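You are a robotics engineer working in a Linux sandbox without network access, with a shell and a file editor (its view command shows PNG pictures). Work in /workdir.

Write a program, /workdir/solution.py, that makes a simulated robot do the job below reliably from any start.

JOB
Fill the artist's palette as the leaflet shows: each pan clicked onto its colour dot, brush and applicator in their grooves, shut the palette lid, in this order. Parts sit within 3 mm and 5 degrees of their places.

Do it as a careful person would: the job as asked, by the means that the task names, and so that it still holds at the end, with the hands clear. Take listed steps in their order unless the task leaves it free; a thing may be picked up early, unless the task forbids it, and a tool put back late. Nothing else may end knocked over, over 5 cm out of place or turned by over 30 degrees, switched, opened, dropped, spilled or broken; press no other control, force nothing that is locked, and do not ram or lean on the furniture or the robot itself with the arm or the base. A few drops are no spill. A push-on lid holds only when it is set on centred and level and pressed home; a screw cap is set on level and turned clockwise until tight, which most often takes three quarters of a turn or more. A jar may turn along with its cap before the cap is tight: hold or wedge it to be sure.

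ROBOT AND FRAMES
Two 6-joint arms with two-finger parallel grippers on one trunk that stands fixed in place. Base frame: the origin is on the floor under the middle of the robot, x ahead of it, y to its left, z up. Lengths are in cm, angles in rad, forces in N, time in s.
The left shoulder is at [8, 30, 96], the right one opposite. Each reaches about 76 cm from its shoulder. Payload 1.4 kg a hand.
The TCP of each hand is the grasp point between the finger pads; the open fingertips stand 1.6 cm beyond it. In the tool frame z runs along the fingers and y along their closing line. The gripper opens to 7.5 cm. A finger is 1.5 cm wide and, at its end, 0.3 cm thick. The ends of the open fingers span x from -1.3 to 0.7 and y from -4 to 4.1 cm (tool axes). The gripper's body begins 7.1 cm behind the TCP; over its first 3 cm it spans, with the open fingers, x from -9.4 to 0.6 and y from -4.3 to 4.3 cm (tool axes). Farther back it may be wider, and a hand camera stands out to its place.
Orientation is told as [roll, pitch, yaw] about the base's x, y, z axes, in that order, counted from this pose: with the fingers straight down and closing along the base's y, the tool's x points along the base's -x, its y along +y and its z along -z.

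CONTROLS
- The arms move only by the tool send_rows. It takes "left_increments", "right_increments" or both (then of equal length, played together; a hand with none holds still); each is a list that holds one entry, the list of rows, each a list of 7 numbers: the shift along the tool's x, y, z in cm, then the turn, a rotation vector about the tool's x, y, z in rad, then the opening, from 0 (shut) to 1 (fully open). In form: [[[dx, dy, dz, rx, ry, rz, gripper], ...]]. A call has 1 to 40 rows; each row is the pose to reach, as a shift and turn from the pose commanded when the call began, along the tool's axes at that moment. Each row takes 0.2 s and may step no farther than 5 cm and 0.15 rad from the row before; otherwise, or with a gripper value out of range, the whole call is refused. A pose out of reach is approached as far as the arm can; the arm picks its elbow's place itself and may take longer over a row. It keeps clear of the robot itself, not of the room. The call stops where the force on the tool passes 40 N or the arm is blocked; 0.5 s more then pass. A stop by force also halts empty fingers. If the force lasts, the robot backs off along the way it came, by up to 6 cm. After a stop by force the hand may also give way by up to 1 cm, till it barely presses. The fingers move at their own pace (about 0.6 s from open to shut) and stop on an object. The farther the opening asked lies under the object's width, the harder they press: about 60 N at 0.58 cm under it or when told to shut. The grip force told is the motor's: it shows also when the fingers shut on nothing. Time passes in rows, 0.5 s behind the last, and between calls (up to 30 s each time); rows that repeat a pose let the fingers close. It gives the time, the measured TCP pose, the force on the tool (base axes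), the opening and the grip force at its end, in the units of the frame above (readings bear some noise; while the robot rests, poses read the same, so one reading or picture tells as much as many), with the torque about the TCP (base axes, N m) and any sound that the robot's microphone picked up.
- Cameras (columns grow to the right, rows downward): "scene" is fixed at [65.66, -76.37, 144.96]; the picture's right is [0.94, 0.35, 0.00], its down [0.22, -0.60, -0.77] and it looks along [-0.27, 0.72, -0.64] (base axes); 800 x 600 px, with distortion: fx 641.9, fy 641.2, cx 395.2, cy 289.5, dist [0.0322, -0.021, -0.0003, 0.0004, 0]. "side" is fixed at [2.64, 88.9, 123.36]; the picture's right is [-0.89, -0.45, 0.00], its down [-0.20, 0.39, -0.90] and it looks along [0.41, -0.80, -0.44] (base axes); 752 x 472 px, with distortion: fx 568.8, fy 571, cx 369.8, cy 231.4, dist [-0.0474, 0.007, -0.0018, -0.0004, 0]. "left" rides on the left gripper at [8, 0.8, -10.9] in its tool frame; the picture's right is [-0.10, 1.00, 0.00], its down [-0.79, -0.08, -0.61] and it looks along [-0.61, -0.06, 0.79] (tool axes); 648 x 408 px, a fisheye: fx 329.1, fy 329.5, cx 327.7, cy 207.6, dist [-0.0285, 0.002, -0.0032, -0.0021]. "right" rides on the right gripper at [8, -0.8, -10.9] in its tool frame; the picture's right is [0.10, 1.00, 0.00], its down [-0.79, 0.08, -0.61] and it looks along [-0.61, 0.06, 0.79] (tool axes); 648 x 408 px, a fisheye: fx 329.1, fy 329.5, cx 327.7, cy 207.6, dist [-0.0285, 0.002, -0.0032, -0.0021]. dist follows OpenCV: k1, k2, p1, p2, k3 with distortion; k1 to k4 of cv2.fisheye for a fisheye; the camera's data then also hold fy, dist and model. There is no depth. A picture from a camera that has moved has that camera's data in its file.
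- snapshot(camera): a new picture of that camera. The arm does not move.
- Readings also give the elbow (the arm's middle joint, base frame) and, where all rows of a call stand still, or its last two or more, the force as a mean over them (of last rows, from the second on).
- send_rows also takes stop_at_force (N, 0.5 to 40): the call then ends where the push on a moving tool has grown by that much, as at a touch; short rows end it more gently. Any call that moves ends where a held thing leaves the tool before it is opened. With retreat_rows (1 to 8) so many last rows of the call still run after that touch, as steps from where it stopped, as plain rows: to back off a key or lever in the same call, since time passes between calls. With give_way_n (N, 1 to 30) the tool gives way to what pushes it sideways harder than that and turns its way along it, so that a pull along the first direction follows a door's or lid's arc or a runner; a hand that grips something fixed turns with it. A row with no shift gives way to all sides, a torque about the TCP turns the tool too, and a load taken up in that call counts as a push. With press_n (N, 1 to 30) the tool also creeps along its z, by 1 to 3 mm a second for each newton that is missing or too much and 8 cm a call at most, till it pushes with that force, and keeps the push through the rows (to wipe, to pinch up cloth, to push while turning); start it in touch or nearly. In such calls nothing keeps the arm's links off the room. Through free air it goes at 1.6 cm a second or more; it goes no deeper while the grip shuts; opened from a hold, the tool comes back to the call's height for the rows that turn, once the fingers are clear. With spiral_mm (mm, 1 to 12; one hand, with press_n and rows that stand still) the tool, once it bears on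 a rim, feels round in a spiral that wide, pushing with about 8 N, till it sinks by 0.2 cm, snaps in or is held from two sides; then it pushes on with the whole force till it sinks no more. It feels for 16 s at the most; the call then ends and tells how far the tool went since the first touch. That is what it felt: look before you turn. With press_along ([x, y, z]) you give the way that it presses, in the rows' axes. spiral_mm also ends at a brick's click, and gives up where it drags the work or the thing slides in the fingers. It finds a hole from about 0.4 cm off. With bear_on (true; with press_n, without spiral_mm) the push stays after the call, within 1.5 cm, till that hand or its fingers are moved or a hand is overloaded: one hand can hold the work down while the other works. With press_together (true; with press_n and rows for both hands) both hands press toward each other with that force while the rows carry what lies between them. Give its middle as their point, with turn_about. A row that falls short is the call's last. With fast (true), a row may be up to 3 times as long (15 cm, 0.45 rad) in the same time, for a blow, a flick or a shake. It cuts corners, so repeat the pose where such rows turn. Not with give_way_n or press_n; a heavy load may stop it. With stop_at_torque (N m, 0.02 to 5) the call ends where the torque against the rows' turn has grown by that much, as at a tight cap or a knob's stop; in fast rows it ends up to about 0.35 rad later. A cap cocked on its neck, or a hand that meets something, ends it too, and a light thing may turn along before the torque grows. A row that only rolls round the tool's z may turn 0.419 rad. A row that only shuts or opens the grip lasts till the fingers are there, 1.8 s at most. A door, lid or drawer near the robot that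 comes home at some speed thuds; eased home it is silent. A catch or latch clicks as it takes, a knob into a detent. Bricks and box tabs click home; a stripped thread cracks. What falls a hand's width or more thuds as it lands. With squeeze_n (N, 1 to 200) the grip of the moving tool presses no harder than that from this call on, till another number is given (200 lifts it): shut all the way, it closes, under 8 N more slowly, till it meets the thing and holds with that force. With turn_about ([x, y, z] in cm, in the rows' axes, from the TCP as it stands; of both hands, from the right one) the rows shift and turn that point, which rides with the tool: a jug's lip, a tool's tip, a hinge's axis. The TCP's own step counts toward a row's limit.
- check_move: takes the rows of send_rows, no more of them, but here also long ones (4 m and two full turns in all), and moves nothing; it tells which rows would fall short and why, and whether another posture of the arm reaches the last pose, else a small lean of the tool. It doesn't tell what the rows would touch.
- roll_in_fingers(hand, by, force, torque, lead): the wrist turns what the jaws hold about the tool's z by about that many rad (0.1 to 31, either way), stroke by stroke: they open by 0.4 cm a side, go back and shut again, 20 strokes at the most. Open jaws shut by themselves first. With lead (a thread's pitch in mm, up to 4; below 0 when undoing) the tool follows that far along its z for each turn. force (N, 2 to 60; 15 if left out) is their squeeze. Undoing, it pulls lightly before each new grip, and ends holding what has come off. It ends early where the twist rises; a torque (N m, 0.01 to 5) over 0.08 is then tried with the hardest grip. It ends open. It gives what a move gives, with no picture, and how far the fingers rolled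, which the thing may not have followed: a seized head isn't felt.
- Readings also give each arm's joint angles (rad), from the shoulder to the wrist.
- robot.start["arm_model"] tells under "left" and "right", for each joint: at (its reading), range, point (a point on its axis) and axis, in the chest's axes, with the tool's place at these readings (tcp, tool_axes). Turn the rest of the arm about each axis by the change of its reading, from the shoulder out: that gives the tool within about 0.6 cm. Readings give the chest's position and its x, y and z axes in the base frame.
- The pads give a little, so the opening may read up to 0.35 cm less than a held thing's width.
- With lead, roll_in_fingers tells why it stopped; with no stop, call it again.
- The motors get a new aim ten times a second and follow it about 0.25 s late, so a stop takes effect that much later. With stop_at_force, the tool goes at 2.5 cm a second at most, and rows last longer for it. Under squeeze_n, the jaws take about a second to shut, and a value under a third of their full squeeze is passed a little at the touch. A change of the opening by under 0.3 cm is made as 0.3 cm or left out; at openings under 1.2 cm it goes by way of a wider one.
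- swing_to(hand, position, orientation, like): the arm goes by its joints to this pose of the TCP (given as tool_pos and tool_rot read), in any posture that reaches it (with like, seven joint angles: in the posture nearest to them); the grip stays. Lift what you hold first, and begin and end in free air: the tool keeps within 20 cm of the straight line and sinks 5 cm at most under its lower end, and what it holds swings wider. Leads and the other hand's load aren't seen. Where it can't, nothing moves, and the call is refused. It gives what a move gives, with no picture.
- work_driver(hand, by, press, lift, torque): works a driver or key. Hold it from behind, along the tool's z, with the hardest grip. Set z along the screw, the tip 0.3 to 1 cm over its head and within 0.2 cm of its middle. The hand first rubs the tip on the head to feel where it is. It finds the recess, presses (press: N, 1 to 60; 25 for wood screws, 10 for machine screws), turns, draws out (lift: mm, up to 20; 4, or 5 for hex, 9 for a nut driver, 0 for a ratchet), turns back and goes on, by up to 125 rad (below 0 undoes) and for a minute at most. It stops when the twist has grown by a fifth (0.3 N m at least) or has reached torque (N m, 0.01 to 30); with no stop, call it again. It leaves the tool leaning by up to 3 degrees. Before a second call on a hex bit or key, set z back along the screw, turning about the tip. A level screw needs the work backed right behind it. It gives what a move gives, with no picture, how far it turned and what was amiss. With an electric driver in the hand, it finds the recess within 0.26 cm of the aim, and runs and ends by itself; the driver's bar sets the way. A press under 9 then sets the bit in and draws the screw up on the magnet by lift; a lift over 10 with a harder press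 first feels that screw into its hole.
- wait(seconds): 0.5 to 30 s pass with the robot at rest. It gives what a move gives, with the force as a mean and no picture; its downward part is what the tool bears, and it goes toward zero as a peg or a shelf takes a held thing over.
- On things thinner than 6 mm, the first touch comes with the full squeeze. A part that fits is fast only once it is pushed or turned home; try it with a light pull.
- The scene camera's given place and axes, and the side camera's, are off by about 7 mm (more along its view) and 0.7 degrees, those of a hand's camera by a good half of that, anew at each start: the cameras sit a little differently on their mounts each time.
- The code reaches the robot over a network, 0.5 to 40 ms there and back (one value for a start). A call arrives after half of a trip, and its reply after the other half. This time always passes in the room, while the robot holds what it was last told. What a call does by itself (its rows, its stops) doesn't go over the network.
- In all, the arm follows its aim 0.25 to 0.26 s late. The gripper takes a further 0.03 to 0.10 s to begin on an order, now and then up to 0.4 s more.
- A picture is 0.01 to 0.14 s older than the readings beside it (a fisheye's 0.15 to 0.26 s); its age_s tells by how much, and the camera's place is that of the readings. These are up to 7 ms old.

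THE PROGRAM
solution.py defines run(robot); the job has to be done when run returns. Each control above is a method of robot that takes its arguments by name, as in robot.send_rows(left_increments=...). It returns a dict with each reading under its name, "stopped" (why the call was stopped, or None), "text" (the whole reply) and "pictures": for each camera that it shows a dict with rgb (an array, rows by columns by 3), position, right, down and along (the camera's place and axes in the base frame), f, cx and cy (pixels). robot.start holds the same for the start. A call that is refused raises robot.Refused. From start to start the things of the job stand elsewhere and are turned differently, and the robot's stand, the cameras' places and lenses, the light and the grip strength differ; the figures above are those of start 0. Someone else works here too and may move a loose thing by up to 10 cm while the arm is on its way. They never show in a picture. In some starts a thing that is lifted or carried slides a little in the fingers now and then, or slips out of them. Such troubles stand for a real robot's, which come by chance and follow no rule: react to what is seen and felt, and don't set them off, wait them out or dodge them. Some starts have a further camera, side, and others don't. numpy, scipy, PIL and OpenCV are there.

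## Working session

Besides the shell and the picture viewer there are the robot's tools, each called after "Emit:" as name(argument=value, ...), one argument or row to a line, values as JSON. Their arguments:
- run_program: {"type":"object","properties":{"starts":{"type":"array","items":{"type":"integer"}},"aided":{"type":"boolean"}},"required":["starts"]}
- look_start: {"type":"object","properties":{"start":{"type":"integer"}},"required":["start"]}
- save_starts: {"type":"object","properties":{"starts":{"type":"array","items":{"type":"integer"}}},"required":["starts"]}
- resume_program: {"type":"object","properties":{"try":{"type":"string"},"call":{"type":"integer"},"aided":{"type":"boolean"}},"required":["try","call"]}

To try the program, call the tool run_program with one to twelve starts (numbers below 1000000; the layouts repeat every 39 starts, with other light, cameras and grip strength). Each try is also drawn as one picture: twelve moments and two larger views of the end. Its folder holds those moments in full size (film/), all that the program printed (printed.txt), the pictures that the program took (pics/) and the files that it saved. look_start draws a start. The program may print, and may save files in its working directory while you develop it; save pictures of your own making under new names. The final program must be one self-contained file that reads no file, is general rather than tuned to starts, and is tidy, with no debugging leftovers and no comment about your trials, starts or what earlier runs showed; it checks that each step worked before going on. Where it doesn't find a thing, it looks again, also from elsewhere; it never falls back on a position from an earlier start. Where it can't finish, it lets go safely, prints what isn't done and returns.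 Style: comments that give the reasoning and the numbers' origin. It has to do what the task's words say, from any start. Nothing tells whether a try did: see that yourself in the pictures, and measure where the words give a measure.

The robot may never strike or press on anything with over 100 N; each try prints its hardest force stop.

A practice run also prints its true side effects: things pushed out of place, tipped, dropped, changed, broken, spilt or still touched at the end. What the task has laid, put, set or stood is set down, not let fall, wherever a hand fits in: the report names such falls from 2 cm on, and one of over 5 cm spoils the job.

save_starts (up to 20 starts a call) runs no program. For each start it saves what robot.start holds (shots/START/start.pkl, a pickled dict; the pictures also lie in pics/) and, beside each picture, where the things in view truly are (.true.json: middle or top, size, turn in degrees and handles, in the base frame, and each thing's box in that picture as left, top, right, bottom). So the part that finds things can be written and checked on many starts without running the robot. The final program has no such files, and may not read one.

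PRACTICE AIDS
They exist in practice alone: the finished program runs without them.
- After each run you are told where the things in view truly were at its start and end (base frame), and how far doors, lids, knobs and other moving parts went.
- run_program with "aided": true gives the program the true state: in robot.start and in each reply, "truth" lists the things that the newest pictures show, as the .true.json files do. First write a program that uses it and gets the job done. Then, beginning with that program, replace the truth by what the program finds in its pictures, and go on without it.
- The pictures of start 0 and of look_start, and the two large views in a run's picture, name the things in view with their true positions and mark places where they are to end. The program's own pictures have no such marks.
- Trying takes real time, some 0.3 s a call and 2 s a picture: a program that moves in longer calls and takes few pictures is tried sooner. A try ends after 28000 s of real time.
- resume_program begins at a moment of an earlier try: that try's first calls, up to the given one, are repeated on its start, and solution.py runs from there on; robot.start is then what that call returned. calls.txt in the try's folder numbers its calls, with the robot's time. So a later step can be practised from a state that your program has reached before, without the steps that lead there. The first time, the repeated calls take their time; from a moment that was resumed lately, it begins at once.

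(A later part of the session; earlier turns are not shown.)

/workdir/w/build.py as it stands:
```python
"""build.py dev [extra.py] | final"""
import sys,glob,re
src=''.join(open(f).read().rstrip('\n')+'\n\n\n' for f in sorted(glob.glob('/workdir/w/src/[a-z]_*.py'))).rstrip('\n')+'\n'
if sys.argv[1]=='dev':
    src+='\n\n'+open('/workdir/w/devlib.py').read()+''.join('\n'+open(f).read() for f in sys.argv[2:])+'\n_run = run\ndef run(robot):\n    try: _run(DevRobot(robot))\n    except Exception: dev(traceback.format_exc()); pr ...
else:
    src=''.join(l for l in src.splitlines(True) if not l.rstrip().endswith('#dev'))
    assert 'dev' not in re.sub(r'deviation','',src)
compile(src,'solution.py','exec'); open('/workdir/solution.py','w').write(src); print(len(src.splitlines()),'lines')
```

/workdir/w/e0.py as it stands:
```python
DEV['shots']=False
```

```bash
cd /workdir; cat runs/044*/dev.txt | grep '^DRAG' | awk '{split($9,a,"/"); printf "%s/%s | %s..%s => %s%s\n",a[1],a[2],a[3],$13,$15,($18>5?" TIPPED":"")}' | sort | awk -F'|' '{if($1!=l){printf "\n%s:",$1;l=$1} printf "%s;",$2}'
```

```text
-0.1/0.8 : -0.00..0.00 => 0.31; -0.05..0.43 => 0.09; -0.05..0.52 => 0.00; -0.07..0.19 => 0.40; -0.07..0.54 => 0.00; -0.09..0.72 => 0.00; -0.10..0.38 => 0.22; -0.11..0.68 => 0.00; -0.12..0.58 => 0.00; -0.13..0.46 => 0.10; -0.13..0.55 => 0.00; -0.15..0.47 => 0.00; -0.15..0.84 => 0.00; -0.18..-0.15 => 0.50; -0.18..0.55 => 0.05; 0.02..0.11 => 0.27; 0.04..0.05 => 0.30;
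0.1/0.3 : -0.09..-0.30 => 0.35; -0.10..0.04 => 0.00; 0.01..0.17 => 0.00; 0.03..0.07 => 0.10; 0.04..0.06 => 0.00; 0.06..0.14 => 0.00; 0.09..0.14 => 0.00; 0.10..-0.10 => 0.28; 0.10..0.14 => 0.00; 0.16..-0.49 => 0.22; 0.17..0.02 => 0.00; 0.21..0.28 => 0.00;
0.1/0.5 : -0.00..-0.01 => 0.22; -0.00..0.15 => 0.00; -0.02..-0.08 => 0.28; -0.02..0.34 => 0.00; -0.04..-0.09 => 0.10; -0.07..-0.30 => 0.51; 0.03..-0.21 => 0.36; 0.07..0.46 => 0.00; 0.08..-0.03 => 0.36; 0.09..0.37 => 0.00; 0.10..0.03 => 0.10; 0.11..0.12 => 0.10; 0.11..0.45 => 0.00; 0.14..0.12 => 0.00; 0.18..-0.04 => 0.22; 0.22..0.36 => 0.00;
0.2/0.2 : -0.01..0.19 => 0.00; 0.05..0.14 => 0.00; 0.06..-0.16 => 0.21; 0.08..-0.01 => 0.00; 0.16..-0.09 => 0.00; 0.16..0.11 => 0.00; 0.19..0.22 => 0.00; 0.24..-0.11 => 0.00; 0.27..-0.03 => 0.00; 0.30..-0.00 => 0.00; 0.43..0.10 => 0.00;
0.2/0.4 : -0.00..0.43 => 0.00; -0.04..0.06 => 0.00; 0.05..-0.23 => 0.29; 0.10..0.30 => 0.00; 0.11..0.24 => 0.00; 0.12..-0.11 => 0.10; 0.12..-0.14 => 0.13; 0.12..0.15 => 0.00; 0.18..-0.18 => 0.22; 0.20..0.31 => 0.00; 0.22..-0.12 => 0.09; 0.23..0.17 => 0.00; 0.24..0.23 => 0.00; 0.26..0.11 => 0.00; 0.27..0.06 => 0.00; 0.28..0.32 => 0.00; 0.29..0.03 => 0.00; 0.31..0.26 => 0.00;
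0.3/0.3 : 0.12..-0.01 => 0.06; 0.15..0.07 => 0.00; 0.17..0.16 => 0.00; 0.19..-0.15 => 0.00; 0.22..-0.07 => 0.00; 0.22..-0.22 => 0.22; 0.23..0.08 => 0.00; 0.24..-0.38 => 0.28; 0.25..-0.14 => 0.22; 0.26..-0.15 => 0.00; 0.26..0.20 => 0.00; 0.26..0.23 => 0.00; 0.27..-0.38 => 0.22; 0.31..-0.17 => 0.40; 0.31..0.31 => 0.00; 0.31..0.37 => 0.00; 0.35..-0.22 => 0.06; 0.37..-0.09 => 0.00;
0/0.3 : -0.02..0.12 => 0.00; -0.03..-0.14 => 0.22; -0.05..-0.10 => 0.30; -0.06..0.09 => 0.12; -0.06..0.41 => 0.00; -0.07..0.02 => 0.13; -0.10..0.01 => 0.00; -0.12..0.10 => 0.09; -0.13..0.09 => 0.00; -0.14..-0.02 => 0.20; 0.01..0.11 => 0.00; 0.02..-0.01 => 0.22; 0.03..-0.02 => 0.14; 0.03..-0.09 => 0.21; 0.03..-0.21 => 0.21; 0.03..0.21 => 0.00; 0.18..0.17 => 0.04;
0/0.6 : -0.00..0.45 => 0.00; -0.07..-0.06 => 0.50; -0.16..-0.08 => 0.22; 0.02..0.18 => 0.19; 0.02..0.44 => 0.00; 0.03..-0.01 => 0.31; 0.03..0.28 => 0.00; 0.04..0.03 => 0.21; 0.06..-0.12 => 0.36; 0.08..0.46 => 0.00; 0.14..-0.09 => 0.27;
```

```bash
cd /workdir; diff -r w/src w/src_043 && python w/build.py dev w/e0.py
```

```text
2264 lines
```

Emit:
run_program(
  starts=[324,325,326,327,328,329,330,331,332,333,334,335],
  aided=true,
)

```text
start 324: the program ran to its end; ended at 1605 s after 726 calls; force stops 0; side effects: none; picture: runs/045_start324/film.png
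truly, at the start (base frame, cm): palette brush middle [51.1, 30.8, 74.6], turned -15.0 degrees; shadow applicator middle [55.1, 42.5, 74.5], turned 102.0 degrees; cream eye shadow pan middle [60.2, 41.5, 74.5], turned 43.0 degrees; beige eye shadow pan middle [68.1, -6.1, 74.5], turned 94.0 degrees; orange eye shadow pan middle [43.7, 43.0, 74.5], turned 163.0 degrees; brown eye shadow pan middle [55.8, -30.0, 74.5], turned 131.0 degrees; pink eye shadow pan middle [46.2, -8.9, 74.5], turned -91.0 degrees; red eye shadow pan middle [38.9, 35.8, 74.5], turned -158.0 degrees; purple eye shadow pan middle [37.8, -12.4, 74.5], turned -53.0 degrees; black eye shadow pan middle [51.7, 50.8, 74.5], turned -63.0 degrees; yellow eye shadow pan middle [39.6, -26.6, 74.5], turned 41.0 degrees; green eye shadow pan middle [63.9, 27.2, 74.5], turned 158.0 degrees; teal eye shadow pan middle [54.6, -13.5, 74.5], turned 63.0 degrees; blue eye shadow pan middle [36.2, 17.6, 74.5], turned 130.0 degrees; pink blusher pan middle [46.5, -29.6, 74.5], turned -143.0 degrees; orange blusher pan middle [61.3, -37.1, 74.5], turned -61.0 degrees
truly, at the end (base frame, cm): palette brush middle [45.2, 14.6, 75.5], turned -90.0 degrees; shadow applicator middle [45.2, 2.4, 75.4], turned -90.0 degrees; cream eye shadow pan middle [57.6, 19.8, 75.5], turned 148.0 degrees; beige eye shadow pan middle [57.6, 15.6, 75.5], turned -116.0 degrees; orange eye shadow pan middle [57.6, 11.4, 75.5], turned -100.0 degrees; brown eye shadow pan middle [57.6, 7.2, 75.5], turned -170.0 degrees; pink eye shadow pan middle [53.4, 19.8, 75.5], turned 152.0 degrees; red eye shadow pan middle [53.4, 15.6, 75.5], turned 81.0 degrees; purple eye shadow pan middle [53.4, 11.4, 75.5], turned 128.0 degrees; black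 eye shadow pan middle [53.4, 7.2, 75.5], turned 101.0 degrees; yellow eye shadow pan middle [49.2, 19.8, 75.5], turned 102.0 degrees; green eye shadow pan middle [49.2, 15.6, 75.5], turned 98.0 degrees; teal eye shadow pan middle [49.2, 11.4, 75.5], turned 139.0 degrees; blue eye shadow pan middle [49.2, 7.2, 75.5], turned -169.0 degrees; pink blusher pan middle [57.6, 1.3, 75.5], turned 90.0 degrees; orange blusher pan middle [53.4, 1.3, 75.5], turned 90.0 degrees
The palette is filled and shut.

start 325: the program ran to its end; ended at 1409 s after 646 calls; force stops 0; side effects: none; picture: runs/045_start325/film.png
truly, at the start (base frame, cm): palette brush middle [30.4, 36.8, 74.6], turned -39.0 degrees; shadow applicator middle [22.1, 21.1, 74.5], turned -144.0 degrees; cream eye shadow pan middle [18.6, 10.5, 74.5], turned -97.0 degrees; beige eye shadow pan middle [23.3, -31.0, 74.5], turned -123.0 degrees; orange eye shadow pan middle [21.7, -11.7, 74.5], turned -34.0 degrees; brown eye shadow pan middle [31.4, -26.8, 74.5], turned -160.0 degrees; pink eye shadow pan middle [21.3, -36.0, 74.5], turned -70.0 degrees; red eye shadow pan middle [38.8, 14.4, 74.5], turned -34.0 degrees; purple eye shadow pan middle [47.0, -40.9, 74.5], turned 13.0 degrees; black eye shadow pan middle [28.4, 22.1, 74.5], turned 4.0 degrees; yellow eye shadow pan middle [49.1, -48.0, 74.5], turned -156.0 degrees; green eye shadow pan middle [19.2, 1.1, 74.5], turned -56.0 degrees; teal eye shadow pan middle [21.2, -22.3, 74.5], turned 113.0 degrees; blue eye shadow pan middle [25.5, 27.5, 74.5], turned 78.0 degrees; pink blusher pan middle [29.5, -35.2, 74.5], turned -122.0 degrees; orange blusher pan middle [27.0, -52.7, 74.5], turned -49.0 degrees
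truly, at the end (base frame, cm): palette brush middle [30.2, -0.5, 75.5], turned -90.0 degrees; shadow applicator middle [30.2, -12.5, 75.4], turned 90.0 degrees; cream eye shadow pan middle [42.6, 4.9, 75.5], turned 162.0 degrees; beige eye shadow pan middle [42.6, 0.7, 75.5], turned 27.0 degrees; orange eye shadow pan middle [42.6, -3.5, 75.5], turned 27.0 degrees; brown eye shadow pan middle [42.6, -7.7, 75.5], turned -114.0 degrees; pink eye shadow pan middle [38.4, 4.9, 75.5], turned 80.0 degrees; red eye shadow pan middle [38.4, 0.7, 75.5], turned -49.0 degrees; purple eye shadow pan middle [38.4, -3.5, 75.5], turned 74.0 degrees; black eye shadow pan middle [38.4, -7.7, 75.5], turned 49.0 degrees; yellow eye shadow pan middle [34.2, 4.9, 75.5], turned -96.0 degrees; green eye shadow pan middle [34.2, 0.7, 75.5], turned -56.0 degrees; teal eye shadow pan middle [34.2, -3.5, 75.5], turned -172.0 degrees; blue eye shadow pan middle [34.2, -7.7, 75.5], turned 78.0 degrees; pink blusher pan middle [42.6, -13.6, 75.5], turned 90.0 degrees; orange blusher pan middle [38.4, -13.6, 75.5], turned 90.0 degrees
The palette is filled and shut.

start 326: the program ran to its end; ended at 1686 s after 765 calls; force stops 0; side effects: none; picture: runs/045_start326/film.png
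truly, at the start (base frame, cm): palette brush middle [52.3, 36.7, 74.6], turned -70.0 degrees; shadow applicator middle [47.3, 53.6, 74.5], turned -134.0 degrees; cream eye shadow pan middle [33.5, 36.3, 74.5], turned -125.0 degrees; beige eye shadow pan middle [37.1, 3.3, 74.5], turned 129.0 degrees; orange eye shadow pan middle [61.3, 27.6, 74.5], turned -35.0 degrees; brown eye shadow pan middle [57.2, -29.6, 74.5], turned 30.0 degrees; pink eye shadow pan middle [50.4, -20.7, 74.5], turned -129.0 degrees; red eye shadow pan middle [44.0, 32.0, 74.5], turned -90.0 degrees; purple eye shadow pan middle [64.0, -13.4, 74.5], turned -121.0 degrees; black eye shadow pan middle [60.8, 33.3, 74.5], turned 160.0 degrees; yellow eye shadow pan middle [36.0, 12.7, 74.5], turned -61.0 degrees; green eye shadow pan middle [35.7, 18.2, 74.5], turned 84.0 degrees; teal eye shadow pan middle [50.2, -28.7, 74.5], turned 97.0 degrees; blue eye shadow pan middle [32.3, 7.0, 74.5], turned -86.0 degrees; pink blusher pan middle [38.2, -20.6, 74.5], turned -8.0 degrees; orange blusher pan middle [56.5, -11.1, 74.5], turned -86.0 degrees
truly, at the end (base frame, cm): palette brush middle [45.1, 14.6, 75.5], turned -90.0 degrees; shadow applicator middle [45.2, 2.4, 75.4], turned 90.0 degrees; cream eye shadow pan middle [57.6, 19.9, 75.5], turned 100.0 degrees; beige eye shadow pan middle [57.6, 15.7, 75.5], turned 37.0 degrees; orange eye shadow pan middle [57.6, 11.5, 75.5], turned 71.0 degrees; brown eye shadow pan middle [57.6, 7.3, 75.5], turned 103.0 degrees; pink eye shadow pan middle [53.4, 19.9, 75.5], turned -10.0 degrees; red eye shadow pan middle [53.4, 15.7, 75.5], turned 179.0 degrees; purple eye shadow pan middle [53.4, 11.5, 75.5], turned -166.0 degrees; black eye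 shadow pan middle [53.4, 7.3, 75.5], turned -72.0 degrees; yellow eye shadow pan middle [49.2, 19.9, 75.5], turned -46.0 degrees; green eye shadow pan middle [49.2, 15.7, 75.5], turned 84.0 degrees; teal eye shadow pan middle [49.2, 11.5, 75.5], turned 160.0 degrees; blue eye shadow pan middle [49.2, 7.3, 75.5], turned -131.0 degrees; pink blusher pan middle [57.6, 1.4, 75.5], turned -90.0 degrees; orange blusher pan middle [53.4, 1.4, 75.5], turned 90.0 degrees
black pan: the left arm did not get there: stopped in row 12 (left hand): the arm was blocked (hand on something outside); the commanded pose is now the measured one
The palette is filled and shut.

start 327: the program ran to its end; ended at 1796 s after 781 calls; force stops 0; side effects: none; picture: runs/045_start327/film.png
truly, at the start (base frame, cm): palette brush middle [57.8, 34.9, 74.6], turned -16.0 degrees; shadow applicator middle [48.2, 40.0, 74.5], turned 74.0 degrees; cream eye shadow pan middle [35.0, 32.6, 74.5], turned -76.0 degrees; beige eye shadow pan middle [33.1, -17.5, 74.5], turned -148.0 degrees; orange eye shadow pan middle [36.5, 3.9, 74.5], turned 172.0 degrees; brown eye shadow pan middle [47.4, -28.3, 74.5], turned -172.0 degrees; pink eye shadow pan middle [33.4, -0.9, 74.5], turned -81.0 degrees; red eye shadow pan middle [60.6, 46.9, 74.5], turned -143.0 degrees; purple eye shadow pan middle [62.9, -27.8, 74.5], turned -1.0 degrees; black eye shadow pan middle [37.6, 43.0, 74.5], turned 108.0 degrees; yellow eye shadow pan middle [49.2, -39.9, 74.5], turned 110.0 degrees; green eye shadow pan middle [47.1, 23.1, 74.5], turned -26.0 degrees; teal eye shadow pan middle [32.9, -31.4, 74.5], turned -166.0 degrees; blue eye shadow pan middle [34.8, -6.8, 74.5], turned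 -72.0 degrees; pink blusher pan middle [57.7, -44.3, 74.5], turned 78.0 degrees; orange blusher pan middle [41.9, -21.2, 74.5], turned 87.0 degrees
truly, at the end (base frame, cm): palette brush middle [45.3, 4.6, 75.5], turned -90.0 degrees; shadow applicator middle [45.2, -7.5, 75.4], turned -90.0 degrees; cream eye shadow pan middle [57.6, 9.8, 75.5], turned 14.0 degrees; beige eye shadow pan middle [57.6, 5.6, 75.5], turned -118.0 degrees; orange eye shadow pan middle [57.6, 1.4, 75.5], turned -174.0 degrees; brown eye shadow pan middle [57.6, -2.8, 75.5], turned 38.0 degrees; pink eye shadow pan middle [53.4, 9.8, 75.5], turned 56.0 degrees; red eye shadow pan middle [53.4, 5.6, 75.5], turned 53.0 degrees; purple eye shadow pan middle [53.4, 1.4, 75.5], turned 29.0 degrees; black eye shadow pan middle [53.4, -2.8, 75.5], turned -163.0 degrees; yellow eye shadow pan middle [49.2, 9.8, 75.5], turned 5.0 degrees; green eye shadow pan middle [49.2, 5.6, 75.5], turned 34.0 degrees; teal eye shadow pan middle [49.2, 1.4, 75.5], turned -17.0 degrees; blue eye shadow pan middle [49.2, -2.8, 75.5], turned 18.0 degrees; pink blusher pan middle [57.6, -8.7, 75.5], turned -90.0 degrees; orange blusher pan middle [53.4, -8.7, 75.5], turned -90.0 degrees
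The palette is filled and shut.

start 328: the program ran to its end; ended at 1428 s after 660 calls; force stops 0; side effects: none; picture: runs/045_start328/film.png
truly, at the start (base frame, cm): palette brush middle [57.6, 56.7, 74.6], turned 77.0 degrees; shadow applicator middle [48.6, 46.1, 74.5], turned 61.0 degrees; cream eye shadow pan middle [37.7, 36.4, 74.5], turned 171.0 degrees; beige eye shadow pan middle [46.8, -4.7, 74.5], turned -109.0 degrees; orange eye shadow pan middle [43.2, 37.3, 74.5], turned 146.0 degrees; brown eye shadow pan middle [71.6, -22.1, 74.5], turned -96.0 degrees; pink eye shadow pan middle [46.2, -14.5, 74.5], turned 26.0 degrees; red eye shadow pan middle [29.1, 16.8, 74.5], turned 10.0 degrees; purple eye shadow pan middle [63.9, -23.7, 74.5], turned 88.0 degrees; black eye shadow pan middle [30.2, 52.2, 74.5], turned -37.0 degrees; yellow eye shadow pan middle [64.7, -13.1, 74.5], turned 144.0 degrees; green eye shadow pan middle [42.2, 46.9, 74.5], turned -92.0 degrees; teal eye shadow pan middle [38.4, -7.0, 74.5], turned 134.0 degrees; blue eye shadow pan middle [55.4, 36.3, 74.5], turned -30.0 degrees; pink blusher pan middle [57.3, -10.0, 74.5], turned 127.0 degrees; orange blusher pan middle [39.8, -17.6, 74.5], turned 169.0 degrees
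truly, at the end (base frame, cm): palette brush middle [40.1, 19.7, 75.5], turned -90.0 degrees; shadow applicator middle [40.1, 7.5, 75.4], turned -90.0 degrees; cream eye shadow pan middle [52.6, 24.9, 75.5], turned 111.0 degrees; beige eye shadow pan middle [52.6, 20.7, 75.5], turned -34.0 degrees; orange eye shadow pan middle [52.5, 16.5, 75.5], turned 56.0 degrees; brown eye shadow pan middle [52.5, 12.3, 75.5], turned -111.0 degrees; pink eye shadow pan middle [48.4, 24.9, 75.5], turned 101.0 degrees; red eye shadow pan middle [48.4, 20.7, 75.5], turned 22.0 degrees; purple eye shadow pan middle [48.3, 16.5, 75.5], turned 147.0 degrees; black eye shadow pan middle [48.3, 12.3, 75.5], turned -141.0 degrees; yellow eye shadow pan middle [44.2, 24.9, 75.5], turned -157.0 degrees; green eye shadow pan middle [44.2, 20.7, 75.5], turned -140.0 degrees; teal eye shadow pan middle [44.1, 16.5, 75.5], turned -135.0 degrees; blue eye shadow pan middle [44.1, 12.3, 75.5], turned 29.0 degrees; pink blusher pan middle [52.5, 6.4, 75.5], turned -90.0 degrees; orange blusher pan middle [48.3, 6.4, 75.5], turned -90.0 degrees
The palette is filled and shut.

start 329: the program ran to its end; ended at 1211 s after 578 calls; force stops 0; side effects: none; picture: runs/045_start329/film.png
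truly, at the start (base frame, cm): palette brush middle [36.8, 42.3, 74.6], turned 135.0 degrees; shadow applicator middle [27.8, 14.1, 74.5], turned 44.0 degrees; cream eye shadow pan middle [55.8, 38.1, 74.5], turned -30.0 degrees; beige eye shadow pan middle [33.3, -27.9, 74.5], turned -78.0 degrees; orange eye shadow pan middle [22.6, 21.6, 74.5], turned 63.0 degrees; brown eye shadow pan middle [31.2, -8.5, 74.5], turned -148.0 degrees; pink eye shadow pan middle [53.1, -21.8, 74.5], turned 62.0 degrees; red eye shadow pan middle [41.5, 34.0, 74.5], turned -94.0 degrees; purple eye shadow pan middle [24.4, -7.2, 74.5], turned -108.0 degrees; black eye shadow pan middle [26.4, 27.7, 74.5], turned -80.0 degrees; yellow eye shadow pan middle [40.3, -10.7, 74.5], turned 116.0 degrees; green eye shadow pan middle [47.0, 37.1, 74.5], turned 46.0 degrees; teal eye shadow pan middle [46.7, -4.6, 74.5], turned -171.0 degrees; blue eye shadow pan middle [26.0, 44.5, 74.5], turned -124.0 degrees; pink blusher pan middle [25.5, -21.5, 74.5], turned 90.0 degrees; orange blusher pan middle [59.3, -20.8, 74.5], turned 135.0 degrees
truly, at the end (base frame, cm): palette brush middle [35.1, 19.6, 75.5], turned -90.0 degrees; shadow applicator middle [35.1, 7.4, 75.4], turned -90.0 degrees; cream eye shadow pan middle [47.5, 24.9, 75.5], turned 179.0 degrees; beige eye shadow pan middle [47.5, 20.7, 75.5], turned -32.0 degrees; orange eye shadow pan middle [47.5, 16.5, 75.5], turned 18.0 degrees; brown eye shadow pan middle [47.6, 12.3, 75.5], turned -147.0 degrees; pink eye shadow pan middle [43.3, 24.9, 75.5], turned -179.0 degrees; red eye shadow pan middle [43.3, 20.7, 75.5], turned -124.0 degrees; purple eye shadow pan middle [43.3, 16.5, 75.5], turned -78.0 degrees; black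 eye shadow pan middle [43.4, 12.3, 75.5], turned -65.0 degrees; yellow eye shadow pan middle [39.1, 24.9, 75.5], turned -95.0 degrees; green eye shadow pan middle [39.1, 20.7, 75.5], turned 16.0 degrees; teal eye shadow pan middle [39.1, 16.5, 75.5], turned -50.0 degrees; blue eye shadow pan middle [39.2, 12.3, 75.5], turned 161.0 degrees; pink blusher pan middle [47.6, 6.4, 75.5], turned -90.0 degrees; orange blusher pan middle [43.4, 6.4, 75.5], turned -90.0 degrees
The palette is filled and shut.

start 330: the program ran to its end; ended at 1489 s after 683 calls; force stops 0; side effects: none; picture: runs/045_start330/film.png
truly, at the start (base frame, cm): palette brush middle [30.8, 30.6, 74.6], turned 67.0 degrees; shadow applicator middle [50.8, 31.9, 74.5], turned 54.0 degrees; cream eye shadow pan middle [24.4, 12.3, 74.5], turned -35.0 degrees; beige eye shadow pan middle [64.4, -5.3, 74.5], turned 39.0 degrees; orange eye shadow pan middle [42.7, 29.5, 74.5], turned 167.0 degrees; brown eye shadow pan middle [35.5, -29.0, 74.5], turned 62.0 degrees; pink eye shadow pan middle [33.6, -34.0, 74.5], turned 25.0 degrees; red eye shadow pan middle [30.1, 40.6, 74.5], turned -82.0 degrees; purple eye shadow pan middle [57.5, -23.0, 74.5], turned 161.0 degrees; black eye shadow pan middle [39.1, 34.1, 74.5], turned 3.0 degrees; yellow eye shadow pan middle [23.3, 0.4, 74.5], turned -116.0 degrees; green eye shadow pan middle [34.7, 54.1, 74.5], turned 157.0 degrees; teal eye shadow pan middle [25.1, -11.1, 74.5], turned -119.0 degrees; blue eye shadow pan middle [40.3, 52.2, 74.5], turned 29.0 degrees; pink blusher pan middle [31.1, -19.6, 74.5], turned 167.0 degrees; orange blusher pan middle [70.8, -6.2, 74.5], turned 121.0 degrees
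truly, at the end (base frame, cm): palette brush middle [35.2, 14.5, 75.5], turned -90.0 degrees; shadow applicator middle [35.1, 2.5, 75.4], turned -90.0 degrees; cream eye shadow pan middle [47.6, 19.8, 75.5], turned -35.0 degrees; beige eye shadow pan middle [47.6, 15.6, 75.5], turned 100.0 degrees; orange eye shadow pan middle [47.6, 11.4, 75.5], turned 107.0 degrees; brown eye shadow pan middle [47.6, 7.2, 75.5], turned -135.0 degrees; pink eye shadow pan middle [43.4, 19.8, 75.5], turned 145.0 degrees; red eye shadow pan middle [43.4, 15.6, 75.5], turned -141.0 degrees; purple eye shadow pan middle [43.4, 11.4, 75.5], turned 177.0 degrees; black eye shadow pan middle [43.4, 7.2, 75.5], turned -41.0 degrees; yellow eye shadow pan middle [39.2, 19.8, 75.5], turned -71.0 degrees; green eye shadow pan middle [39.2, 15.6, 75.5], turned 123.0 degrees; teal eye shadow pan middle [39.2, 11.4, 75.5], turned -104.0 degrees; blue eye shadow pan middle [39.2, 7.2, 75.5], turned -17.0 degrees; pink blusher pan middle [47.6, 1.3, 75.5], turned -90.0 degrees; orange blusher pan middle [43.4, 1.3, 75.5], turned -90.0 degrees
The palette is filled and shut.

start 331: the program ran to its end; ended at 1619 s after 718 calls; force stops 0; side effects: none; picture: runs/045_start331/film.png
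truly, at the start (base frame, cm): palette brush middle [57.3, 50.6, 74.6], turned -159.0 degrees; shadow applicator middle [64.7, 24.4, 74.5], turned 101.0 degrees; cream eye shadow pan middle [42.4, 44.7, 74.5], turned 51.0 degrees; beige eye shadow pan middle [47.4, -22.4, 74.5], turned 34.0 degrees; orange eye shadow pan middle [51.6, 32.8, 74.5], turned 159.0 degrees; brown eye shadow pan middle [47.5, -35.6, 74.5], turned 26.0 degrees; pink eye shadow pan middle [46.8, 23.8, 74.5], turned -145.0 degrees; red eye shadow pan middle [38.7, 35.9, 74.5], turned 52.0 degrees; purple eye shadow pan middle [54.2, -30.2, 74.5], turned 131.0 degrees; black eye shadow pan middle [57.2, 26.5, 74.5], turned 127.0 degrees; yellow eye shadow pan middle [71.2, -14.9, 74.5], turned 158.0 degrees; green eye shadow pan middle [34.8, 25.5, 74.5], turned -113.0 degrees; teal eye shadow pan middle [41.4, -27.6, 74.5], turned 130.0 degrees; blue eye shadow pan middle [64.1, 34.9, 74.5], turned -3.0 degrees; pink blusher pan middle [54.5, -21.0, 74.5], turned -162.0 degrees; orange blusher pan middle [43.5, -16.5, 74.5], turned 93.0 degrees
truly, at the end (base frame, cm): palette brush middle [45.2, 9.7, 75.5], turned -90.0 degrees; shadow applicator middle [45.2, -2.5, 75.4], turned -90.0 degrees; cream eye shadow pan middle [57.6, 14.9, 75.5], turned -99.0 degrees; beige eye shadow pan middle [57.6, 10.7, 75.5], turned -12.0 degrees; orange eye shadow pan middle [57.6, 6.5, 75.5], turned -67.0 degrees; brown eye shadow pan middle [57.6, 2.3, 75.5], turned -4.0 degrees; pink eye shadow pan middle [53.4, 14.9, 75.5], turned 154.0 degrees; red eye shadow pan middle [53.4, 10.7, 75.5], turned -69.0 degrees; purple eye shadow pan middle [53.4, 6.5, 75.5], turned -156.0 degrees; black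 eye shadow pan middle [53.4, 2.3, 75.5], turned -55.0 degrees; yellow eye shadow pan middle [49.2, 14.9, 75.5], turned -141.0 degrees; green eye shadow pan middle [49.2, 10.7, 75.5], turned -144.0 degrees; teal eye shadow pan middle [49.2, 6.5, 75.5], turned -65.0 degrees; blue eye shadow pan middle [49.2, 2.3, 75.5], turned -34.0 degrees; pink blusher pan middle [57.6, -3.6, 75.5], turned 90.0 degrees; orange blusher pan middle [53.4, -3.6, 75.5], turned -90.0 degrees
The palette is filled and shut.

start 332: the program ran to its end; ended at 1440 s after 655 calls; force stops 0; side effects: none; picture: runs/045_start332/film.png
truly, at the start (base frame, cm): palette brush middle [59.0, 23.5, 74.6], turned -172.0 degrees; shadow applicator middle [37.5, 34.7, 74.5], turned -34.0 degrees; cream eye shadow pan middle [46.8, 42.4, 74.5], turned 35.0 degrees; beige eye shadow pan middle [34.0, -0.3, 74.5], turned -169.0 degrees; orange eye shadow pan middle [42.9, 47.8, 74.5], turned 105.0 degrees; brown eye shadow pan middle [37.5, -42.9, 74.5], turned -156.0 degrees; pink eye shadow pan middle [36.6, 15.3, 74.5], turned -44.0 degrees; red eye shadow pan middle [35.5, 27.4, 74.5], turned -129.0 degrees; purple eye shadow pan middle [74.8, -19.7, 74.5], turned -119.0 degrees; black eye shadow pan middle [45.3, 31.0, 74.5], turned -70.0 degrees; yellow eye shadow pan middle [67.5, -28.6, 74.5], turned 89.0 degrees; green eye shadow pan middle [52.1, 35.2, 74.5], turned -62.0 degrees; teal eye shadow pan middle [53.8, -42.9, 74.5], turned -157.0 degrees; blue eye shadow pan middle [60.0, 39.9, 74.5], turned -154.0 degrees; pink blusher pan middle [59.8, -45.7, 74.5], turned -82.0 degrees; orange blusher pan middle [54.7, -35.3, 74.5], turned 59.0 degrees
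truly, at the end (base frame, cm): palette brush middle [45.2, 4.5, 75.5], turned -90.0 degrees; shadow applicator middle [45.1, -7.7, 75.4], turned 90.0 degrees; cream eye shadow pan middle [57.6, 9.8, 75.5], turned -71.0 degrees; beige eye shadow pan middle [57.6, 5.6, 75.5], turned 40.0 degrees; orange eye shadow pan middle [57.6, 1.4, 75.5], turned 14.0 degrees; brown eye shadow pan middle [57.6, -2.8, 75.5], turned 24.0 degrees; pink eye shadow pan middle [53.4, 9.8, 75.5], turned 62.0 degrees; red eye shadow pan middle [53.4, 5.6, 75.5], turned -39.0 degrees; purple eye shadow pan middle [53.4, 1.4, 75.5], turned 15.0 degrees; black eye shadow pan middle [53.4, -2.8, 75.5], turned -101.0 degrees; yellow eye shadow pan middle [49.2, 9.8, 75.5], turned 149.0 degrees; green eye shadow pan middle [49.2, 5.6, 75.5], turned -15.0 degrees; teal eye shadow pan middle [49.2, 1.4, 75.5], turned -143.0 degrees; blue eye shadow pan middle [49.2, -2.8, 75.5], turned 29.0 degrees; pink blusher pan middle [57.6, -8.7, 75.5], turned 90.0 degrees; orange blusher pan middle [53.4, -8.7, 75.5], turned -90.0 degrees
The palette is filled and shut.

start 333: the program ran to its end; ended at 1443 s after 672 calls; force stops 0; side effects: none; picture: runs/045_start333/film.png
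truly, at the start (base frame, cm): palette brush middle [48.7, 26.3, 74.6], turned -53.0 degrees; shadow applicator middle [27.2, 2.7, 74.5], turned -36.0 degrees; cream eye shadow pan middle [55.6, 39.9, 74.5], turned -40.0 degrees; beige eye shadow pan middle [27.0, -10.9, 74.5], turned 176.0 degrees; orange eye shadow pan middle [30.6, 39.9, 74.5], turned -41.0 degrees; brown eye shadow pan middle [62.6, -7.8, 74.5], turned 168.0 degrees; pink eye shadow pan middle [26.3, -17.4, 74.5], turned -171.0 degrees; red eye shadow pan middle [23.4, 26.3, 74.5], turned 66.0 degrees; purple eye shadow pan middle [60.1, -27.6, 74.5], turned -11.0 degrees; black eye shadow pan middle [37.9, 31.7, 74.5], turned -67.0 degrees; yellow eye shadow pan middle [58.7, -0.3, 74.5], turned 137.0 degrees; green eye shadow pan middle [35.6, 38.2, 74.5], turned 81.0 degrees; teal eye shadow pan middle [43.1, -33.0, 74.5], turned -95.0 degrees; blue eye shadow pan middle [43.2, 53.4, 74.5], turned 55.0 degrees; pink blusher pan middle [23.7, -4.6, 74.5], turned 78.0 degrees; orange blusher pan middle [37.1, -27.1, 74.5], turned -107.0 degrees
truly, at the end (base frame, cm): palette brush middle [35.1, 9.7, 75.5], turned -90.0 degrees; shadow applicator middle [35.1, -2.6, 75.4], turned 90.0 degrees; cream eye shadow pan middle [47.5, 14.9, 75.5], turned 170.0 degrees; beige eye shadow pan middle [47.5, 10.7, 75.5], turned 176.0 degrees; orange eye shadow pan middle [47.5, 6.5, 75.5], turned -132.0 degrees; brown eye shadow pan middle [47.5, 2.3, 75.5], turned 170.0 degrees; pink eye shadow pan middle [43.3, 14.9, 75.5], turned 119.0 degrees; red eye shadow pan middle [43.3, 10.7, 75.5], turned 66.0 degrees; purple eye shadow pan middle [43.3, 6.5, 75.5], turned 20.0 degrees; black eye shadow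 pan middle [43.3, 2.3, 75.5], turned -97.0 degrees; yellow eye shadow pan middle [39.1, 14.9, 75.5], turned -163.0 degrees; green eye shadow pan middle [39.1, 10.7, 75.5], turned 36.0 degrees; teal eye shadow pan middle [39.1, 6.5, 75.5], turned -126.0 degrees; blue eye shadow pan middle [39.1, 2.3, 75.5], turned 115.0 degrees; pink blusher pan middle [47.5, -3.6, 75.5], turned -90.0 degrees; orange blusher pan middle [43.3, -3.6, 75.5], turned 90.0 degrees
The palette is filled and shut.

start 334: the program ran to its end; ended at 1269 s after 594 calls; force stops 0; side effects: none; picture: runs/045_start334/film.png
truly, at the start (base frame, cm): palette brush middle [50.5, 30.4, 74.6], turned 19.0 degrees; shadow applicator middle [33.4, 35.1, 74.5], turned -154.0 degrees; cream eye shadow pan middle [27.6, 4.5, 74.5], turned -174.0 degrees; beige eye shadow pan middle [33.1, -1.0, 74.5], turned -4.0 degrees; orange eye shadow pan middle [35.0, 23.7, 74.5], turned 84.0 degrees; brown eye shadow pan middle [29.9, -21.5, 74.5], turned 35.0 degrees; pink eye shadow pan middle [35.9, -18.3, 74.5], turned 103.0 degrees; red eye shadow pan middle [46.1, 24.0, 74.5], turned 132.0 degrees; purple eye shadow pan middle [30.1, -29.2, 74.5], turned 83.0 degrees; black eye shadow pan middle [58.6, 23.0, 74.5], turned -166.0 degrees; yellow eye shadow pan middle [37.2, -42.0, 74.5], turned 5.0 degrees; green eye shadow pan middle [41.8, 47.7, 74.5], turned -72.0 degrees; teal eye shadow pan middle [29.2, 14.1, 74.5], turned -157.0 degrees; blue eye shadow pan middle [36.9, 43.5, 74.5], turned -168.0 degrees; pink blusher pan middle [36.1, -23.3, 74.5], turned -171.0 degrees; orange blusher pan middle [63.9, -5.8, 74.5], turned 126.0 degrees
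truly, at the end (base frame, cm): palette brush middle [40.1, 9.6, 75.5], turned -90.0 degrees; shadow applicator middle [40.1, -2.5, 75.4], turned 90.0 degrees; cream eye shadow pan middle [52.5, 14.9, 75.5], turned 141.0 degrees; beige eye shadow pan middle [52.5, 10.7, 75.5], turned -80.0 degrees; orange eye shadow pan middle [52.5, 6.5, 75.5], turned -36.0 degrees; brown eye shadow pan middle [52.5, 2.3, 75.5], turned -165.0 degrees; pink eye shadow pan middle [48.3, 14.9, 75.5], turned -33.0 degrees; red eye shadow pan middle [48.3, 10.7, 75.5], turned 87.0 degrees; purple eye shadow pan middle [48.3, 6.5, 75.5], turned -115.0 degrees; black eye shadow pan middle [48.3, 2.3, 75.5], turned 148.0 degrees; yellow eye shadow pan middle [44.1, 14.9, 75.5], turned 109.0 degrees; green eye shadow pan middle [44.1, 10.7, 75.5], turned -117.0 degrees; teal eye shadow pan middle [44.1, 6.5, 75.5], turned -156.0 degrees; blue eye shadow pan middle [44.1, 2.3, 75.5], turned 132.0 degrees; pink blusher pan middle [52.5, -3.6, 75.5], turned 90.0 degrees; orange blusher pan middle [48.3, -3.6, 75.5], turned -90.0 degrees
The palette is filled and shut.

start 335: the program ran to its end; ended at 1701 s after 687 calls; force stops 0; side effects: none; picture: runs/045_start335/film.png
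truly, at the start (base frame, cm): palette brush middle [45.7, 51.5, 74.6], turned 41.0 degrees; shadow applicator middle [27.8, 28.5, 74.5], turned 94.0 degrees; cream eye shadow pan middle [32.4, 34.4, 74.5], turned 93.0 degrees; beige eye shadow pan middle [66.6, -7.2, 74.5], turned -161.0 degrees; orange eye shadow pan middle [39.6, 35.6, 74.5], turned -78.0 degrees; brown eye shadow pan middle [52.4, -23.6, 74.5], turned 26.0 degrees; pink eye shadow pan middle [30.4, -7.4, 74.5], turned 120.0 degrees; red eye shadow pan middle [23.1, 26.8, 74.5], turned -104.0 degrees; purple eye shadow pan middle [40.0, -10.5, 74.5], turned 17.0 degrees; black eye shadow pan middle [50.0, 31.2, 74.5], turned 135.0 degrees; yellow eye shadow pan middle [26.9, -19.3, 74.5], turned -55.0 degrees; green eye shadow pan middle [49.9, 36.6, 74.5], turned 82.0 degrees; teal eye shadow pan middle [58.0, -2.7, 74.5], turned -86.0 degrees; blue eye shadow pan middle [25.6, 41.1, 74.5], turned 55.0 degrees; pink blusher pan middle [26.3, -0.9, 74.5], turned 132.0 degrees; orange blusher pan middle [64.9, 2.6, 74.5], turned -21.0 degrees
truly, at the end (base frame, cm): palette brush middle [45.7, 51.5, 74.6], turned 41.0 degrees; shadow applicator middle [27.8, 28.5, 74.5], turned 94.0 degrees; cream eye shadow pan middle [47.5, 24.9, 75.5], turned 18.0 degrees; beige eye shadow pan middle [75.5, -3.4, 74.5], turned -155.0 degrees; orange eye shadow pan middle [47.5, 16.5, 75.5], turned -155.0 degrees; brown eye shadow pan middle [47.5, 12.3, 75.5], turned -65.0 degrees; pink eye shadow pan middle [43.3, 24.9, 75.5], turned 165.0 degrees; red eye shadow pan middle [43.3, 20.7, 75.5], turned -104.0 degrees; purple eye shadow pan middle [43.3, 16.5, 75.5], turned -58.0 degrees; black eye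 shadow pan middle [43.3, 12.3, 75.5], turned 30.0 degrees; yellow eye shadow pan middle [39.1, 24.9, 75.5], turned -116.0 degrees; green eye shadow pan middle [39.1, 20.7, 75.5], turned 6.0 degrees; teal eye shadow pan middle [39.1, 16.5, 75.5], turned -175.0 degrees; blue eye shadow pan middle [39.1, 12.3, 75.5], turned -20.0 degrees; pink blusher pan middle [47.5, 6.4, 75.5], turned 90.0 degrees; orange blusher pan middle [43.3, 6.4, 75.5], turned 90.0 degrees
beige pan: it lies out of reach
beige pan: it lies out of reach
beige pan: it lies out of reach
beige pan: it lies out of reach
beige pan: it lies out of reach
beige pan: it lies out of reach
pink blusher: the left arm did not get there: stopped in row 5 (left hand): the held thing left the tool; the commanded pose is now the measured one
pink blusher: the left arm did not get there: stopped in row 19 (left hand): the held thing left the tool; the commanded pose is now the measured one
beige pan: it lies out of reach
beige pan: it lies out of reach
beige pan: it lies out of reach
beige pan: it lies out of reach
beige pan: it lies out of reach
beige pan: it lies out of reach
stopped: the palette is not full
Not done: the beige pan is not in its place; the brush is not in its place; the applicator is not in its place; the lid is not shut
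```

```bash
cd /workdir; grep -v '^  cal\|^   resid\|^parts off\|^palette score\|^origin\|^~parts\|palette share' runs/045_start335/dev.txt | grep -n -A28 "^beige pan" | cut -c1-170 | head -60;  grep -B12 -A8 "^STOP" runs/045_start326/dev.txt | cut -c1-170
```

```text
68:beige pan: right [ 24. -32.] tilt 39 skew 0.00 to [-19.06  -9.77] t=178
69-~  settle err [-0.02 -0.12  0.05 -0.14] lag [ 0.21  0.28  0.39 -0.6   0.19  0.3 ]
70-~  picture 25 t=244 real=288
71-  spot: beige pan not there False
72-search: missing [('beige pan', False)] unseen 35
73-~  settle err [-0.07  0.08 -0.63  0.06] lag [ 0.14 -0.22 -0.09 -0.09  0.29  0.25]
74-~  picture 26 t=253 real=296
75-search: missing [] unseen 20
76-search: missing [('beige pan', False)] unseen 24
77-~  settle err [ 0.02 -0.01 -0.07  0.06] lag [ 0.14 -0.36 -0.03 -0.08  0.22  0.31]
78-~  picture 27 t=277 real=325
79-search: missing [] unseen 15
80-SETBACK beige pan: it lies out of reach 
81-search: missing [('beige pan', False)] unseen 24
82-~  settle err [ 0.03  0.02  0.13 -0.21] lag [ 0.19 -0.44  0.44 -0.34  0.34  0.15]
83-~  picture 28 t=313 real=356
84-search: missing [] unseen 15
85-SETBACK beige pan: it lies out of reach 
86-search: missing [('beige pan', False)] unseen 24
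87-~  settle err [-0.04 -0.01  0.32 -0.01] lag [ 0.11  0.26 -0.09 -0.1   0.16  0.03]
88-~  picture 29 t=351 real=392
89-search: missing [] unseen 15
90-SETBACK beige pan: it lies out of reach 
91-search: missing [('beige pan', False)] unseen 24
92-~  settle err [ 0.14 -0.04  0.19  0.33] lag [ 0.23 -0.04  0.77 -0.68  0.28  0.5 ]
93-~  picture 30 t=383 real=422
94-search: missing [] unseen 15
95-SETBACK beige pan: it lies out of reach 
96-search: missing [('beige pan', False)] unseen 24
~  palette share 0.92 0.91
~  held at [-0.03  0.    0.88 -0.  ] share 0.80 inhand [-0.01 -0.    0.01 -0.  ] model [-0.11 -0.09 -0.01] [vs truth [-0.18 -0.15 -0.07] tilt 0]
~  picture 71 t=839 real=650
~  palette share 0.91 0.91
  bearing at -0.03 [vs truth [-0.15 -0.13 -0.08] tilt 1]
  held at [ 0.1  -0.08  0.5  -0.  ] share 0.97 inhand [-0. -0. -0.  0.] model [-0.07 -0.08  0.14] [vs truth [-0.15 -0.13 -0.05] tilt 1]
~  picture 72 t=843 real=654
~  palette share 0.91 0.92
~  released after 4: err [-0.03 -0.01  0.   -0.  ] share 0.70 [vs truth [-0.18 -0.16 -0.05] tilt 0]
~  settle err [-0.07 -0.05 -0.08  0.44] lag [ 0.21  0.46 -0.02 -0.14  0.06  0.36]
~  push 16 heard 
  push 23 heard 
STOP stopped in row 12 (left hand): the arm was blocked (hand on something outside); the comman F [-0.2, -0.8, 4.1]
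SETBACK black pan: the left arm did not get there: stopped in row 12 (left hand): the arm was blocked (hand on something outside); the commanded pose is now the measured 
black pan: left [  0. -13.] tilt 15 skew 0.00 to [-18.87 -20.22] t=870
~  settle err [0.03 0.09 0.04 0.13] lag [ 0.15  0.43  0.13 -0.31  0.18  0.39]
~  picture 73 t=878 real=672
~  spot moved [0.01 0.19 0.   0.  ] [vs truth [-0.07  0.04  0.05] tilt 0]
~  settle err [0.03 0.03 0.05 0.02] lag [ 0.18  0.45  0.2  -0.36  0.39  0.4 ]
~  gripped gap 2.45 miss [ 0.  -0.  -0.2]
~  settle err [-0.03  0.01 -0.05 -0.15] lag [ 0.18  0.42  0.1  -0.25  0.33  0.26]
```

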